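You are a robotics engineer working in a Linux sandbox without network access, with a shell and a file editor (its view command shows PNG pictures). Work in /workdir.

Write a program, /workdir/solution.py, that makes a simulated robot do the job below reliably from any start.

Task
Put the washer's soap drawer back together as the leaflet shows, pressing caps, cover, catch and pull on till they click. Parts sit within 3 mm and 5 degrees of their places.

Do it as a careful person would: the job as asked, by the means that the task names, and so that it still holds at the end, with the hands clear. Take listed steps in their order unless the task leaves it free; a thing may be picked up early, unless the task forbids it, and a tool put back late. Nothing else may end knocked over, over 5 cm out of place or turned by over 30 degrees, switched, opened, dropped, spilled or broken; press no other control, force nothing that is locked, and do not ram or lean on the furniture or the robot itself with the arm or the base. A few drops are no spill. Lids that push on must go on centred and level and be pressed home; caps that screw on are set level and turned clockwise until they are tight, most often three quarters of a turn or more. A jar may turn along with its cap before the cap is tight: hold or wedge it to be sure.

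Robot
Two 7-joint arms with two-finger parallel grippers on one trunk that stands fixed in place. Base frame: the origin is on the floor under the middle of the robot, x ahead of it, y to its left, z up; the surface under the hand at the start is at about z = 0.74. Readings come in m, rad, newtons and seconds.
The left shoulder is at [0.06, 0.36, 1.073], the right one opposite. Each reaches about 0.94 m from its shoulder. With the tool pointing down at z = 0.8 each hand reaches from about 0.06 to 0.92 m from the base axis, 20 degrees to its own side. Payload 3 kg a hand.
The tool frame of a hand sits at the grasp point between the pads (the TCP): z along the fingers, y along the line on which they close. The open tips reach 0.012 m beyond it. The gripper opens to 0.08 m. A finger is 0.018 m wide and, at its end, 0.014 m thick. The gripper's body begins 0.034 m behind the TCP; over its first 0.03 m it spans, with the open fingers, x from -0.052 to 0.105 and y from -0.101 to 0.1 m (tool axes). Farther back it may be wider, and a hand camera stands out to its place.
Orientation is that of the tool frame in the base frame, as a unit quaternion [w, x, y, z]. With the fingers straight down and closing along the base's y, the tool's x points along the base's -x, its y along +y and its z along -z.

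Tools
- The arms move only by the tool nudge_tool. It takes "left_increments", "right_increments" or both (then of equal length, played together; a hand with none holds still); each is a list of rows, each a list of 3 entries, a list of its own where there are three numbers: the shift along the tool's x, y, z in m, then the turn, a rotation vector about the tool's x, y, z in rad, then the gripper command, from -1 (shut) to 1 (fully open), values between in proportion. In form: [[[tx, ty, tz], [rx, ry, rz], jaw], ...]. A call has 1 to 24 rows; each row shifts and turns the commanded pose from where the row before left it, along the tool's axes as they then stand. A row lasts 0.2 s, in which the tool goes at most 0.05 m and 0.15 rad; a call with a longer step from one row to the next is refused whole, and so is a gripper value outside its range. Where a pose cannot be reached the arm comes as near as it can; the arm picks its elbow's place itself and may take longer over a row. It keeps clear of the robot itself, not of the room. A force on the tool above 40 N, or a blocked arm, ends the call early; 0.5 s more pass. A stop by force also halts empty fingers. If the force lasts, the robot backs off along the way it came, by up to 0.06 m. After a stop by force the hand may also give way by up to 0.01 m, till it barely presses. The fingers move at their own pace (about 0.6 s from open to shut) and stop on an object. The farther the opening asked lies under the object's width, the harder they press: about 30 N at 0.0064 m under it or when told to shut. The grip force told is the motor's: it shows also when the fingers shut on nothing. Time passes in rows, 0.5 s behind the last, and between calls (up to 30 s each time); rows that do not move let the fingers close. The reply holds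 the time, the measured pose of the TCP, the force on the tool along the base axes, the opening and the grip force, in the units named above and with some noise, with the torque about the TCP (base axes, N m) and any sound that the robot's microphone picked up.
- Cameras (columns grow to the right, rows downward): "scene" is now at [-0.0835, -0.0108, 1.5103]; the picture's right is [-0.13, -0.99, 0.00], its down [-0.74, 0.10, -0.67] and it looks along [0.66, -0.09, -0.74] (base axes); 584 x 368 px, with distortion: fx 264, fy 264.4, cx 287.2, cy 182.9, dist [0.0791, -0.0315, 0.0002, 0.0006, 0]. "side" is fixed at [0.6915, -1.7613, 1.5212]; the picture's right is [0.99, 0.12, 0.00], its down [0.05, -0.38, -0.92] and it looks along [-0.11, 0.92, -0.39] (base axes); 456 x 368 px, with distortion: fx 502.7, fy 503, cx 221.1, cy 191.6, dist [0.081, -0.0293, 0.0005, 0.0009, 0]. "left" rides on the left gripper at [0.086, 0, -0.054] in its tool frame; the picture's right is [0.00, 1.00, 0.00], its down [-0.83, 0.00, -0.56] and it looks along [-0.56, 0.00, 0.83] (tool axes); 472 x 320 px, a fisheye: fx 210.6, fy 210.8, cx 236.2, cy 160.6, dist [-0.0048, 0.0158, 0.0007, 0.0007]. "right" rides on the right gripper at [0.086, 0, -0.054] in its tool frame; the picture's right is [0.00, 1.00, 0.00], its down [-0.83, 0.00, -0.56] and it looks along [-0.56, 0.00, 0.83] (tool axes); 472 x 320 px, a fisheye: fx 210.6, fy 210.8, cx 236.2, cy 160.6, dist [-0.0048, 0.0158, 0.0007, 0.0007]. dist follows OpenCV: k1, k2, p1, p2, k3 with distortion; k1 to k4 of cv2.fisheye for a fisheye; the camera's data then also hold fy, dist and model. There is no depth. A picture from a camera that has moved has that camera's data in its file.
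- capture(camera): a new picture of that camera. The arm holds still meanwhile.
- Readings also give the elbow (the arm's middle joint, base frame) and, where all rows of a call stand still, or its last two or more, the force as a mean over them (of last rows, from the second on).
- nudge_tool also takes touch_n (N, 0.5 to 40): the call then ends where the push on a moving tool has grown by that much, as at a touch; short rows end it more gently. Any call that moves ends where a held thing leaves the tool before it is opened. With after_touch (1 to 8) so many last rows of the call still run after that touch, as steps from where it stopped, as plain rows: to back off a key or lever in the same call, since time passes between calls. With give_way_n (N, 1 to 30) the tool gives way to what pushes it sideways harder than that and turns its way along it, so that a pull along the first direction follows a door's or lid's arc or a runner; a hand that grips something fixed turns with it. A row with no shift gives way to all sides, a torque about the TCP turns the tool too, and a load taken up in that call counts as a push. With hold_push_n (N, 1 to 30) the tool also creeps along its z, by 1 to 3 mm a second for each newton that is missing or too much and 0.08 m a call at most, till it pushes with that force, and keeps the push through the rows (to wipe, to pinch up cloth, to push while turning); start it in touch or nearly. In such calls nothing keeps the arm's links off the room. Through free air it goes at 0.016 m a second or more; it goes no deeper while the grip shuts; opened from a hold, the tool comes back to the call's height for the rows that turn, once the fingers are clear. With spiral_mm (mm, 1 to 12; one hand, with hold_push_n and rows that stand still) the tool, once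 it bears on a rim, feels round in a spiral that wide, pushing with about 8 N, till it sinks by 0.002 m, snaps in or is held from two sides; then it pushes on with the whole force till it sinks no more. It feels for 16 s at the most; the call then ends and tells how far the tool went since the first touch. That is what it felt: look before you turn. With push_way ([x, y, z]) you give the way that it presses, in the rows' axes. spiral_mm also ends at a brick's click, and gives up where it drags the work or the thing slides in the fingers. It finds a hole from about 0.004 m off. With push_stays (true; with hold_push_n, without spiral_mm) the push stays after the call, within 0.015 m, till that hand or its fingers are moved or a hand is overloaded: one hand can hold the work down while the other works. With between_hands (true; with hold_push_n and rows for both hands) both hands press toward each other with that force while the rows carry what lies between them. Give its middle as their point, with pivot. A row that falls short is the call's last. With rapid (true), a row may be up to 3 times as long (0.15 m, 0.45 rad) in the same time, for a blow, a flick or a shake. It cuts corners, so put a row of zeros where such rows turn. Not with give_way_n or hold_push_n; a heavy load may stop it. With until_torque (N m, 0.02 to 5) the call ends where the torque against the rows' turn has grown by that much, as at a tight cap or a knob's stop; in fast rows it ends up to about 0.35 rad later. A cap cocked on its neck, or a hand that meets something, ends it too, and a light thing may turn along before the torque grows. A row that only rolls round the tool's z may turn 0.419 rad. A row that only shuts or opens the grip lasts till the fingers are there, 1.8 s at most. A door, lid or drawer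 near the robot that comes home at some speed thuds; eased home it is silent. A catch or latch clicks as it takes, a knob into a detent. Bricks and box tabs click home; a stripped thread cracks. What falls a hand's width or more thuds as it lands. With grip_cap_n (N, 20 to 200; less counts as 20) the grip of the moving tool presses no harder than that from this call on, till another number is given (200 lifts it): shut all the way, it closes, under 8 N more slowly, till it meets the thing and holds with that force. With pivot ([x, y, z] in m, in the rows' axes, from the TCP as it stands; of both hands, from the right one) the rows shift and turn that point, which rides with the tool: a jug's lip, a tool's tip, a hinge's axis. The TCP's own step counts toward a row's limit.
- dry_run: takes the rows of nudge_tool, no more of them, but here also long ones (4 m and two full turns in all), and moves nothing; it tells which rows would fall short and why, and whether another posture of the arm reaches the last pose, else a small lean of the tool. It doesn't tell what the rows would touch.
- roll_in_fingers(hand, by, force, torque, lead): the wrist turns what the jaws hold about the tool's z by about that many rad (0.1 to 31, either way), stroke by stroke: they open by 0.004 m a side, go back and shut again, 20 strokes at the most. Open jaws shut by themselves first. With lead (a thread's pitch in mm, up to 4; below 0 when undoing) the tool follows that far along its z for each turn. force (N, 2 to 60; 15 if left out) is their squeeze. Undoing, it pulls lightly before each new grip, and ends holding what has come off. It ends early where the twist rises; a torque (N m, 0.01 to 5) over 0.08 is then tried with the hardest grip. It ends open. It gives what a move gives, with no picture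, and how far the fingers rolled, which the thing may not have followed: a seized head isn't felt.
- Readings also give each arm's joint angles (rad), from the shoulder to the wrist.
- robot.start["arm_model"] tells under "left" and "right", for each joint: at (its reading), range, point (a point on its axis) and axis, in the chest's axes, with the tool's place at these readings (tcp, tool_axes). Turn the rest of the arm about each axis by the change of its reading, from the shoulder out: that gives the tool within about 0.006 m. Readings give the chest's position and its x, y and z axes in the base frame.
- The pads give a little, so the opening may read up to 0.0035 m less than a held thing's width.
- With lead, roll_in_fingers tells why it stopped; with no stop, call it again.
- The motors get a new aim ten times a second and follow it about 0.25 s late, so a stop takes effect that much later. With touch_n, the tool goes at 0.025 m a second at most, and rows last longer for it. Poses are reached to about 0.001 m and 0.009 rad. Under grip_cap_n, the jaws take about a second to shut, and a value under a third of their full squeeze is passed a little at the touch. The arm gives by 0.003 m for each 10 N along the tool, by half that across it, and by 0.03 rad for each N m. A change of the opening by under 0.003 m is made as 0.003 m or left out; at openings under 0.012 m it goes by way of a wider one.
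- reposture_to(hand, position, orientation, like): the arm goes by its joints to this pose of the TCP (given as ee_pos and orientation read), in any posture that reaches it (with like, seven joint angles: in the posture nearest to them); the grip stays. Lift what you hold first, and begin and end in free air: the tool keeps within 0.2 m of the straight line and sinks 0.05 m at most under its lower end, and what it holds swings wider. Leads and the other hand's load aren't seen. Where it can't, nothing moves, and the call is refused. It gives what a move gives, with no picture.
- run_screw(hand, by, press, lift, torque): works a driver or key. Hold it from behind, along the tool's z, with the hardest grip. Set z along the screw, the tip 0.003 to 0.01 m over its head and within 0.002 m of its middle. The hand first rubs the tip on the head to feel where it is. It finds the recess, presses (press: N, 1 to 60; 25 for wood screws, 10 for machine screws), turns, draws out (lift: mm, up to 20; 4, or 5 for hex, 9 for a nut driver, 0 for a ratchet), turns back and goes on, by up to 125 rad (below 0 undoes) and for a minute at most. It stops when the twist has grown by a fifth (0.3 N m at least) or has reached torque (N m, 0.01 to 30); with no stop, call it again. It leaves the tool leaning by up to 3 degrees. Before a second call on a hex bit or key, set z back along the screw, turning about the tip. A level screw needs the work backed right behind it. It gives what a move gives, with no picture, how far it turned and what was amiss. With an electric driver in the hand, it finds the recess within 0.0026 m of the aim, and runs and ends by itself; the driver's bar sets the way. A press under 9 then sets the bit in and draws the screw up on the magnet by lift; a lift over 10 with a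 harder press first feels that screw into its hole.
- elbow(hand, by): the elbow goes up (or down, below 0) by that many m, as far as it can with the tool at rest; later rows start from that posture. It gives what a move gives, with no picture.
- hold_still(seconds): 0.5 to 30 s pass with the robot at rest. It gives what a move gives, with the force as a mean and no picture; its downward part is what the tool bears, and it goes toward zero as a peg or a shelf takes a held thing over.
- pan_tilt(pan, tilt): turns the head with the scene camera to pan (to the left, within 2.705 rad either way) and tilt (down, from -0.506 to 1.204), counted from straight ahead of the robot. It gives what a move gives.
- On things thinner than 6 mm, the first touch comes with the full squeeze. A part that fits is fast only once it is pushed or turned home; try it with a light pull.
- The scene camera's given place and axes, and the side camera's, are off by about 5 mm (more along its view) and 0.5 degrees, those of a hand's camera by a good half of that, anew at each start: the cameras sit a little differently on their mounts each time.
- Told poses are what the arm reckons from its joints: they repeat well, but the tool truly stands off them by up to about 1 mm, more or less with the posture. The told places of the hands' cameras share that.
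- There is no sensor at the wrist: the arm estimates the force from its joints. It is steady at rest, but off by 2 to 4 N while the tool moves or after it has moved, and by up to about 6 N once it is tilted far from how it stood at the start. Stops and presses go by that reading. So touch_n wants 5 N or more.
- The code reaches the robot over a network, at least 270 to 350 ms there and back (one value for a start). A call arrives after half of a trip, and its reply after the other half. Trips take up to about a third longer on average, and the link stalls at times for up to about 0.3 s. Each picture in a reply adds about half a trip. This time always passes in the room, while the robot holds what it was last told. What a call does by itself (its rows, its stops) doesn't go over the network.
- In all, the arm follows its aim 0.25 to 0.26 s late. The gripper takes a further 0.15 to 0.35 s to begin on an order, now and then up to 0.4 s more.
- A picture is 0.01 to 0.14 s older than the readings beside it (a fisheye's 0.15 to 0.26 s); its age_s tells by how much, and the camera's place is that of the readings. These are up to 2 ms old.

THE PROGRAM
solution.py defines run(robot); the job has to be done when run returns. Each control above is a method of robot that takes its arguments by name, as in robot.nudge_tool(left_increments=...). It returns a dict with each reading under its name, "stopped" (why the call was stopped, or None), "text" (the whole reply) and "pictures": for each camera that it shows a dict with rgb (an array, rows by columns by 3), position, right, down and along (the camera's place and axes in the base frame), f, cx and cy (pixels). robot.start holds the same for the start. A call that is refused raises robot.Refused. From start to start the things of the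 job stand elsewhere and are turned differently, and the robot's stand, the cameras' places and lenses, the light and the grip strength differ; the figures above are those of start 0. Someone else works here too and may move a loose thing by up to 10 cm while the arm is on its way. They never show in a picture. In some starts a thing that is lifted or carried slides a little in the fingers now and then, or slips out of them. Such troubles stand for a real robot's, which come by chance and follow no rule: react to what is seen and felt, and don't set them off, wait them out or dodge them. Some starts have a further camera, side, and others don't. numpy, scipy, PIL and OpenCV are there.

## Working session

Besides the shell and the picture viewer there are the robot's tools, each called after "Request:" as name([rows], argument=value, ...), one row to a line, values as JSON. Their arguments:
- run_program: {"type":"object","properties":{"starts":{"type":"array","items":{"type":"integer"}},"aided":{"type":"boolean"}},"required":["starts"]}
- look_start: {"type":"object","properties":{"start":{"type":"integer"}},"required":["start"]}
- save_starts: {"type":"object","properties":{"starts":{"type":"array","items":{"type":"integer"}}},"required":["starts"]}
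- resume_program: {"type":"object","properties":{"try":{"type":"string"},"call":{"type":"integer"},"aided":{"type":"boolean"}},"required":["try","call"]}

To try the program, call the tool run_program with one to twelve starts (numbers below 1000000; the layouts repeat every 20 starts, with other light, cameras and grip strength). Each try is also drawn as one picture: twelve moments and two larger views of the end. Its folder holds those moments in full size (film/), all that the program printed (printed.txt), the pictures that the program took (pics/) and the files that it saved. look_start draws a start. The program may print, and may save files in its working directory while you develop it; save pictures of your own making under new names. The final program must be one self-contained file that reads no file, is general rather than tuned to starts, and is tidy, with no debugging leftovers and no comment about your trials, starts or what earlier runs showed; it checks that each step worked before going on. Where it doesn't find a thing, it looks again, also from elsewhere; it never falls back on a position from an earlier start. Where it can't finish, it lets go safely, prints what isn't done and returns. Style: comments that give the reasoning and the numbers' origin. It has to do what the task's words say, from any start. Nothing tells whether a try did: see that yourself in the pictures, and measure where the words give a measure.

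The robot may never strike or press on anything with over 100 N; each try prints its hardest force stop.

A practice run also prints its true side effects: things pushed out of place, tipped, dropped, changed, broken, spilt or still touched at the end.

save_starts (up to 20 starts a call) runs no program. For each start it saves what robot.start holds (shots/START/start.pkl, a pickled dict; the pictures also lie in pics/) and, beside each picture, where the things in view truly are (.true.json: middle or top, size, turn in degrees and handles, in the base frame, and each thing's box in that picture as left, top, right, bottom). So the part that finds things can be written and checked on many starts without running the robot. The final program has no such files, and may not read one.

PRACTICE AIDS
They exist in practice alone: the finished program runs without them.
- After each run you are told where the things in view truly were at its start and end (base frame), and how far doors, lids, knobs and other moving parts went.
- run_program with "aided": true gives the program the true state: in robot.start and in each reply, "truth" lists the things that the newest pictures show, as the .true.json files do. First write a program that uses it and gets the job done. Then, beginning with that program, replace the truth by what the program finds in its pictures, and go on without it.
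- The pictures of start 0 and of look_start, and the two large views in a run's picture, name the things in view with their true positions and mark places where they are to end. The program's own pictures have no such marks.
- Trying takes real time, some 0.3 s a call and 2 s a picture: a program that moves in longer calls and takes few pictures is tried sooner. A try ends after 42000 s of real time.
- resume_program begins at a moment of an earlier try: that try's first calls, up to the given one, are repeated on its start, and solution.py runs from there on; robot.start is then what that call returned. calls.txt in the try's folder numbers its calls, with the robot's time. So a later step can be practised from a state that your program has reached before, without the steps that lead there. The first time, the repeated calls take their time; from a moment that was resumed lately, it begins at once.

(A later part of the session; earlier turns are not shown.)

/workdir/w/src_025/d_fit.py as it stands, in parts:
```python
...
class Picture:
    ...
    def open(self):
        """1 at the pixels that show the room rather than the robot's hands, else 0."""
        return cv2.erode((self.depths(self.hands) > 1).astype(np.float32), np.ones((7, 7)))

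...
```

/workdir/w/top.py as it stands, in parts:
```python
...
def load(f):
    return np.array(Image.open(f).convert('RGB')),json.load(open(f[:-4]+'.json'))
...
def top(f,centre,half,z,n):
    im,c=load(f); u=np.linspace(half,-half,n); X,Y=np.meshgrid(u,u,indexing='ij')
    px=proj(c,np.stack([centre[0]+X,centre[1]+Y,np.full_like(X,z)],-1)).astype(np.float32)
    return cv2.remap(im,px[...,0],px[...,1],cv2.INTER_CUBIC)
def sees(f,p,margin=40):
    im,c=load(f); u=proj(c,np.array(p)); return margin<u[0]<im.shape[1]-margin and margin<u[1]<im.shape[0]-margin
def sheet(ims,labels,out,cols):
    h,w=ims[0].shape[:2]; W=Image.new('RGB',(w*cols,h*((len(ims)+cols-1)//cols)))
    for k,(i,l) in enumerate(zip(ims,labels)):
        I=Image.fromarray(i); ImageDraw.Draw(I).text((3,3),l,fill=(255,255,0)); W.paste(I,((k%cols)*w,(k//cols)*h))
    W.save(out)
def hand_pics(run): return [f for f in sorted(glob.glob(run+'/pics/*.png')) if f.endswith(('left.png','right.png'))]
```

View /workdir/runs/025_start310/film.png

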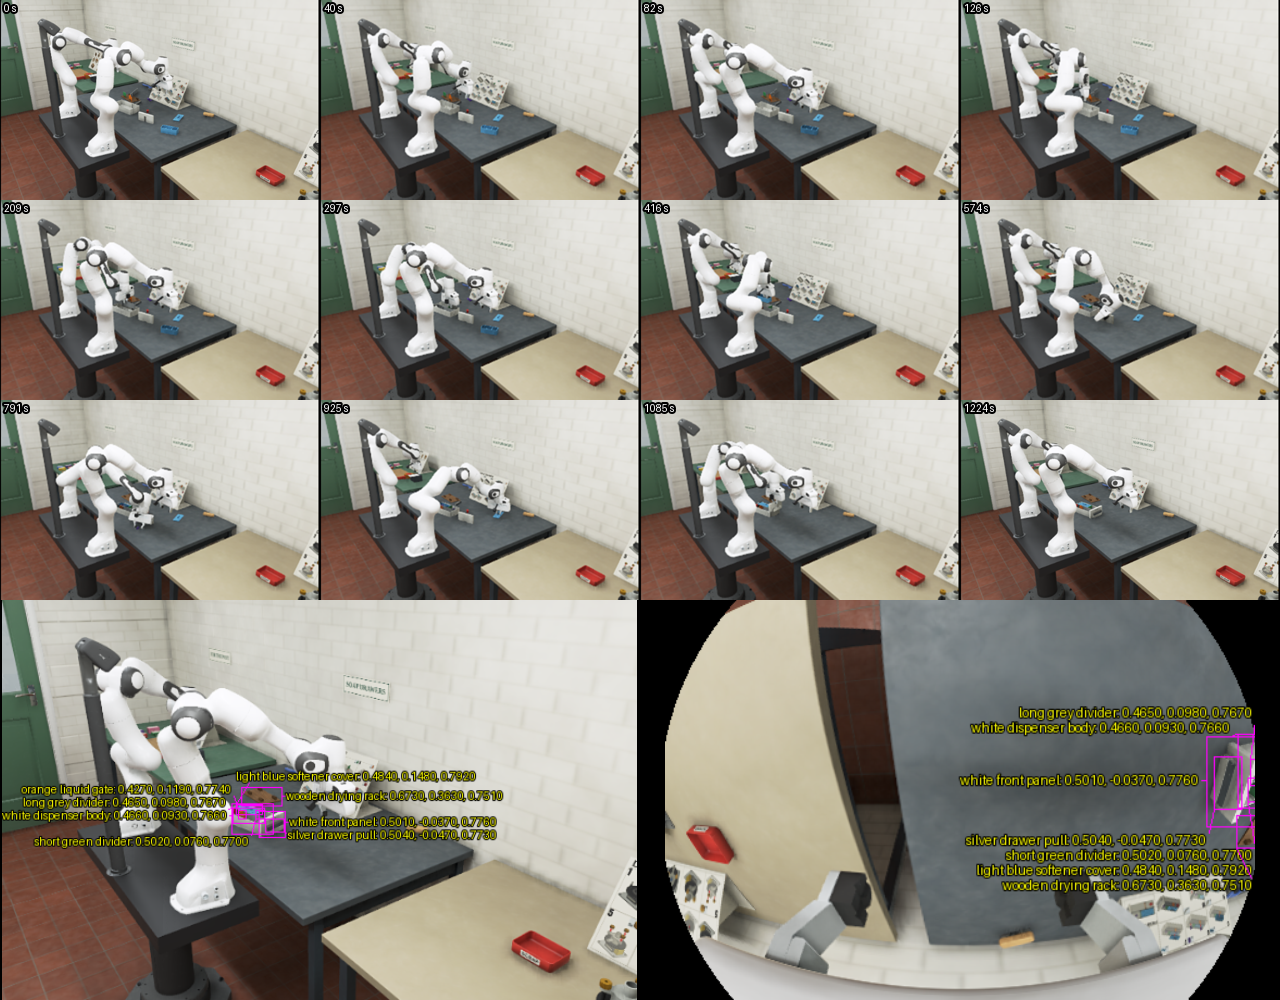

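```bash
cd /workdir; python3 - <<'EOF'
exec(open('w/top.py').read())
run='runs/025_start310'; C=(0.48,0.115); half=0.2; n=200
fs=[f for f in hand_pics(run) if sees(f,(*C,0.78),30)]
print(len(fs))
def outline(im,c,yaw,col):
    a=np.radians(yaw); R=np.array([[np.cos(a),-np.sin(a)],[np.sin(a),np.cos(a)]])
    P=np.array([[.125,.066],[.125,-.066],[-.125,-.066],[-.125,.066]])@R.T+c
    u=((np.array(C)-P)/half+1)/2*(n-1)
    cv2.polylines(im,[np.int32(u[:,::-1]*16)],True,col,1,cv2.LINE_AA,4)
ims=[]
for f in fs[:36]:
    im=top(f,C,half,0.785,n); outline(im,(0.494,0.137),-76,(255,0,0)); outline(im,(0.466,0.093),-75,(0,255,0)); ims.append(im)
sheet(ims,[f.split('/')[-1] for f in fs[:36]],'w/top310.png',6)
EOF
```

```text
88
```

View /workdir/w/top310.png

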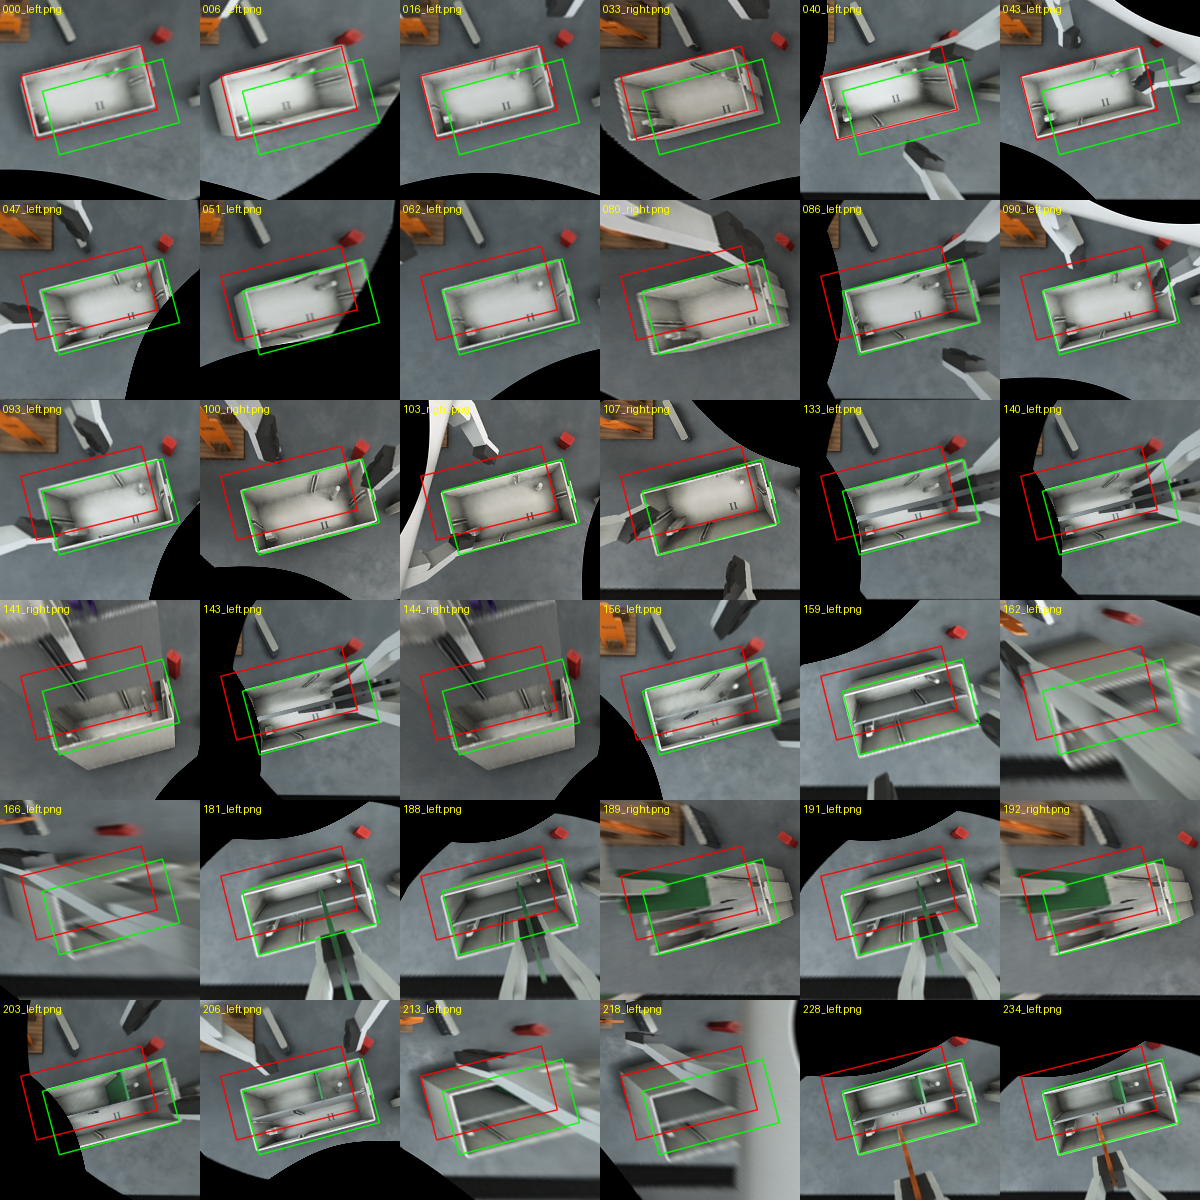

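```bash
cd /workdir; sed -n 38,48p runs/025_start310/calls.txt; python3 - <<'EOF'
exec(open('w/top.py').read())
for k in ('033_right','040_left','043_left','047_left'):
    im,c=load(f'runs/025_start310/pics/{k}.png')
    r,d,a=(np.array(c[x]) for x in('right','down','along'))
    x=-0.83*d-0.56*a; z=-0.56*d+0.83*a
    tcp=np.array(c['position'])-0.086*x+0.054*z
    print(k,'tcp',tcp.round(3),'lowest finger tip z %.3f'%min((tcp+0.012*z+s*0.054*r)[2] for s in(-1,1)))
# cover's true end place per start; the last views of it before the cover arrives
V={322:(.537,-.078),323:(.641,-.058),325:(.426,-.080),327:(.610,.054),329:(.545,-.163)}
ims=[];ls=[]
for s,C in V.items():
    fs=[f for f in hand_pics(f'runs/026_start{s}') if sees(f,(*C,0.78),50)]
    def purple(f):
        im=top(f,C,0.045,0.775,90).astype(float); h=cv2.cvtColor(im.astype(np.uint8),cv2.COLOR_RGB2HSV)
        return ((h[...,0]>120)&(h[...,0]<155)&(h[...,1]>80)&(h[...,2]>40)).sum()
    def steep(f):
        c=load(f)[1]; v=np.array(c['position'])-(*C,0.775); return v[2]/np.linalg.norm(v)>0.75 and np.linalg.norm(v)<0.33
    good=[f for f in fs if steep(f) and purple(f)>120][-6:]
    good=[None]*(6-len(good))+good
    for f in good:
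        ims.append(np.zeros((200,200,3),np.uint8) if f is None else top(f,C,0.075,0.775,200)); ls.append('' if f is None else f"{s} {f.split('/')[-1]}")
sheet(ims,ls,'w/hidden.png',6)
EOF
sed -n 2222,2337p solution.py
```

```text
38 57.1 s nudge_tool
39 57.4 s capture
40 62.9 s dry_run
41 65.3 s nudge_tool
42 65.7 s capture
43 66.3 s dry_run
44 68.3 s nudge_tool
45 68.7 s capture
46 69.3 s dry_run
47 71.7 s nudge_tool
48 72.1 s capture
033_right tcp [ 0.496 -0.158  0.975] lowest finger tip z 0.963
040_left tcp [0.5   0.155 0.878] lowest finger tip z 0.865
043_left tcp [0.522 0.122 0.876] lowest finger tip z 0.865
047_left tcp [0.486 0.12  0.877] lowest finger tip z 0.865
    def press(self, name):
        """Presses a part home with the tips of the shut fingers."""
        hands, seat = self.hands, seat_of(self.things, name)
        top = np.array(PRESS_AT.get(name, (0, 0, shape_of(name).hi[2] / MM))) * MM + (0, 0, TIP)
        spot = apply(raised(seat, off_seat(self.things, name).up), top)
        yaws = heading_of(seat[:3, 0]) + np.arange(0, 360, 30) * DEG
        tools = np.array([shift(*spot) @ turn(z=yaw) @ DOWN for yaw in yaws])
        relief, planner = hands.relief(**{name: None}), Planner(hands, name)
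        room = np.minimum(relief.clearance(fingers(0), tools, 1), relief.clearance(PALM, tools, 5))
        efforts = np.array([planner.efforts(hand, tools, room > 3 * MM) for hand in HANDS])
        if not np.isfinite(efforts).any():
            raise Trouble("no room to press")
        side, i = np.unravel_index(np.argmin(efforts), efforts.shape)
        hand, clicks = HANDS[side], hands.clicks
        hands.travel(hand, raised(tools[i], CRUISE - hands.height(hand, tools[i])))
        hands.jaws(hand, 0)
        if hands.sink(hand, tools[i], 5 * MM, 6 * MM) < -5 * MM and hands.clicks == clicks:
            self.placed = False
            raise Trouble("there is nothing to press")
        clicking = kind(name) in CLICKING
        hands.feel(hand, raised(hands.tool(hand), -20 * MM), PRESS + 2 * self.presses if clicking else 12, 0.01)
        self.home = hands.clicks > clicks if clicking else (hands.tool(hand)[2, 3] - apply(seat, top)[2]) < 2.5 * MM
        self.presses += 1
        hands.rise(hand)

    def carry_on(self, name, load):
        """The next carry for a part that is in a hand. After two mishaps with it, it is laid down."""
        planner, grips = Planner(self.hands, load.name), [load.grip._replace(askew=False)]
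        carry = load.name == name and self.mishaps < 2 and planner.toward_seat(grips)
        carry = carry or planner.aside([load.grip._replace(grasp=load.grasp)])
        if not carry:
            raise Trouble("nowhere to put the part")
        return carry

    def advance(self, name):
        """Does the next thing that a part needs; True once it is seen to sit in its place."""
        hands, eyes = self.hands, self.eyes
        load = next((load for load in hands.held.values() if load), None)
        if load:
            carry = self.carry_on(name, load)
        else:
            if not eyes.inspect(name, self.placed):
                eyes.inspect(name, self.placed)
            near, up, angle = off_seat(self.things, name)
            if near:
                # A click may have gone unheard: then the part stays right down under hard presses.
                if (self.home and up < 5 * MM and angle < 7 * DEG) or (self.presses >= 2 and up < 1.5 * MM):
                    eyes.fit_in(name)
                    return True
                if self.presses < 3:
                    self.press(name)
                    return False
            elif self.placed and not self.mishaps:
                raise Trouble("the part is not seen in its seat")           # a second look, before it is pulled at
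            carry = next_carry(hands, name, [n for n in SEATS if n in self.things and n not in eyes.fitted])
            self.placed, self.home, self.presses, self.mishaps = False, False, 0, 0
            if carry.goal != "drag":
                self.pick(carry.name, carry.grip)
        {"seat": self.insert, "table": self.put_down, "drag": self.drag, "pass": self.hand_over}[carry.goal](carry)
        return False

    def look_round(self, name):
        """Surveys the table. A part that is not on it is sought by turns at its seat and where it was."""
        self.eyes.survey()
        self.unsure = False
        if name not in self.things:
            seat = seat_of(self.things, name)
            leads = [seat, *(T for T in self.eyes.missed.get(name, ()) if not among(name, T, [seat]))]
            self.things[name], self.losses = leads[self.losses % len(leads)], self.losses + 1

    def fit_part(self, name):
        self.placed, self.home, self.presses, self.losses, self.hands.whim = False, False, 0, 0, 0
        for _ in range(ROUNDS):
            try:
                for hand in HANDS:
                    self.hands.rise(hand)
                    if self.hands.twist(hand) > 1.3:
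                        self.hands.park(hand)
                if self.unsure and not any(self.hands.held.values()):       # a part is not swung about on high
                    self.look_round(name)
                if self.advance(name):
                    return True
            except Slip:
                pass
            except (Trouble, self.robot.Refused):
                self.unsure, self.mishaps = True, self.mishaps + 1
                self.hands.whim += 1
        return False

    def finish(self):
        """Lays down what is still held and takes the hands away."""
        hands = self.hands
        for hand in sorted(HANDS, key=lambda hand: not hands.held[hand]):
            for self.mishaps in range(5):
                try:
                    hands.rise(hand)
                    if hands.held[hand]:
                        self.put_down(self.carry_on(None, hands.held[hand]))
                    hands.park(hand)
                    break
                except (Trouble, self.robot.Refused):
                    hands.whim += 1
            else:
                print(f"The {hand} hand could not be put away.")


def run(robot):
    job = Job(robot)
    try:
        for name in SEATS:
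            if not job.fit_part(name):
                break           # the later parts would shut this one out
    finally:
        left = [name for name in SEATS if name not in job.eyes.fitted]
        print(f"Not fitted: {', '.join(left)}." if left else "The drawer is together.")
        job.finish()
```

View /workdir/w/hidden.png

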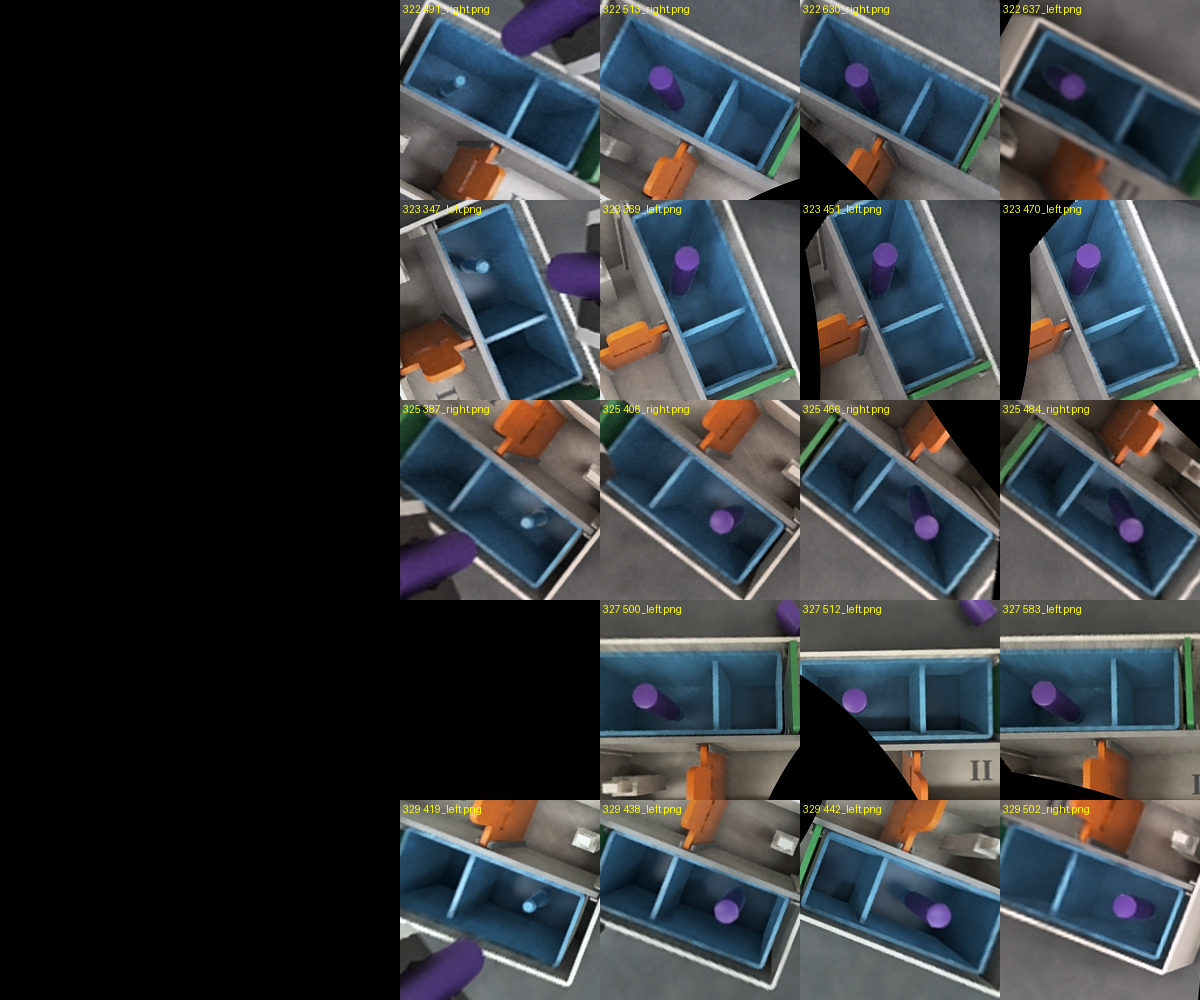

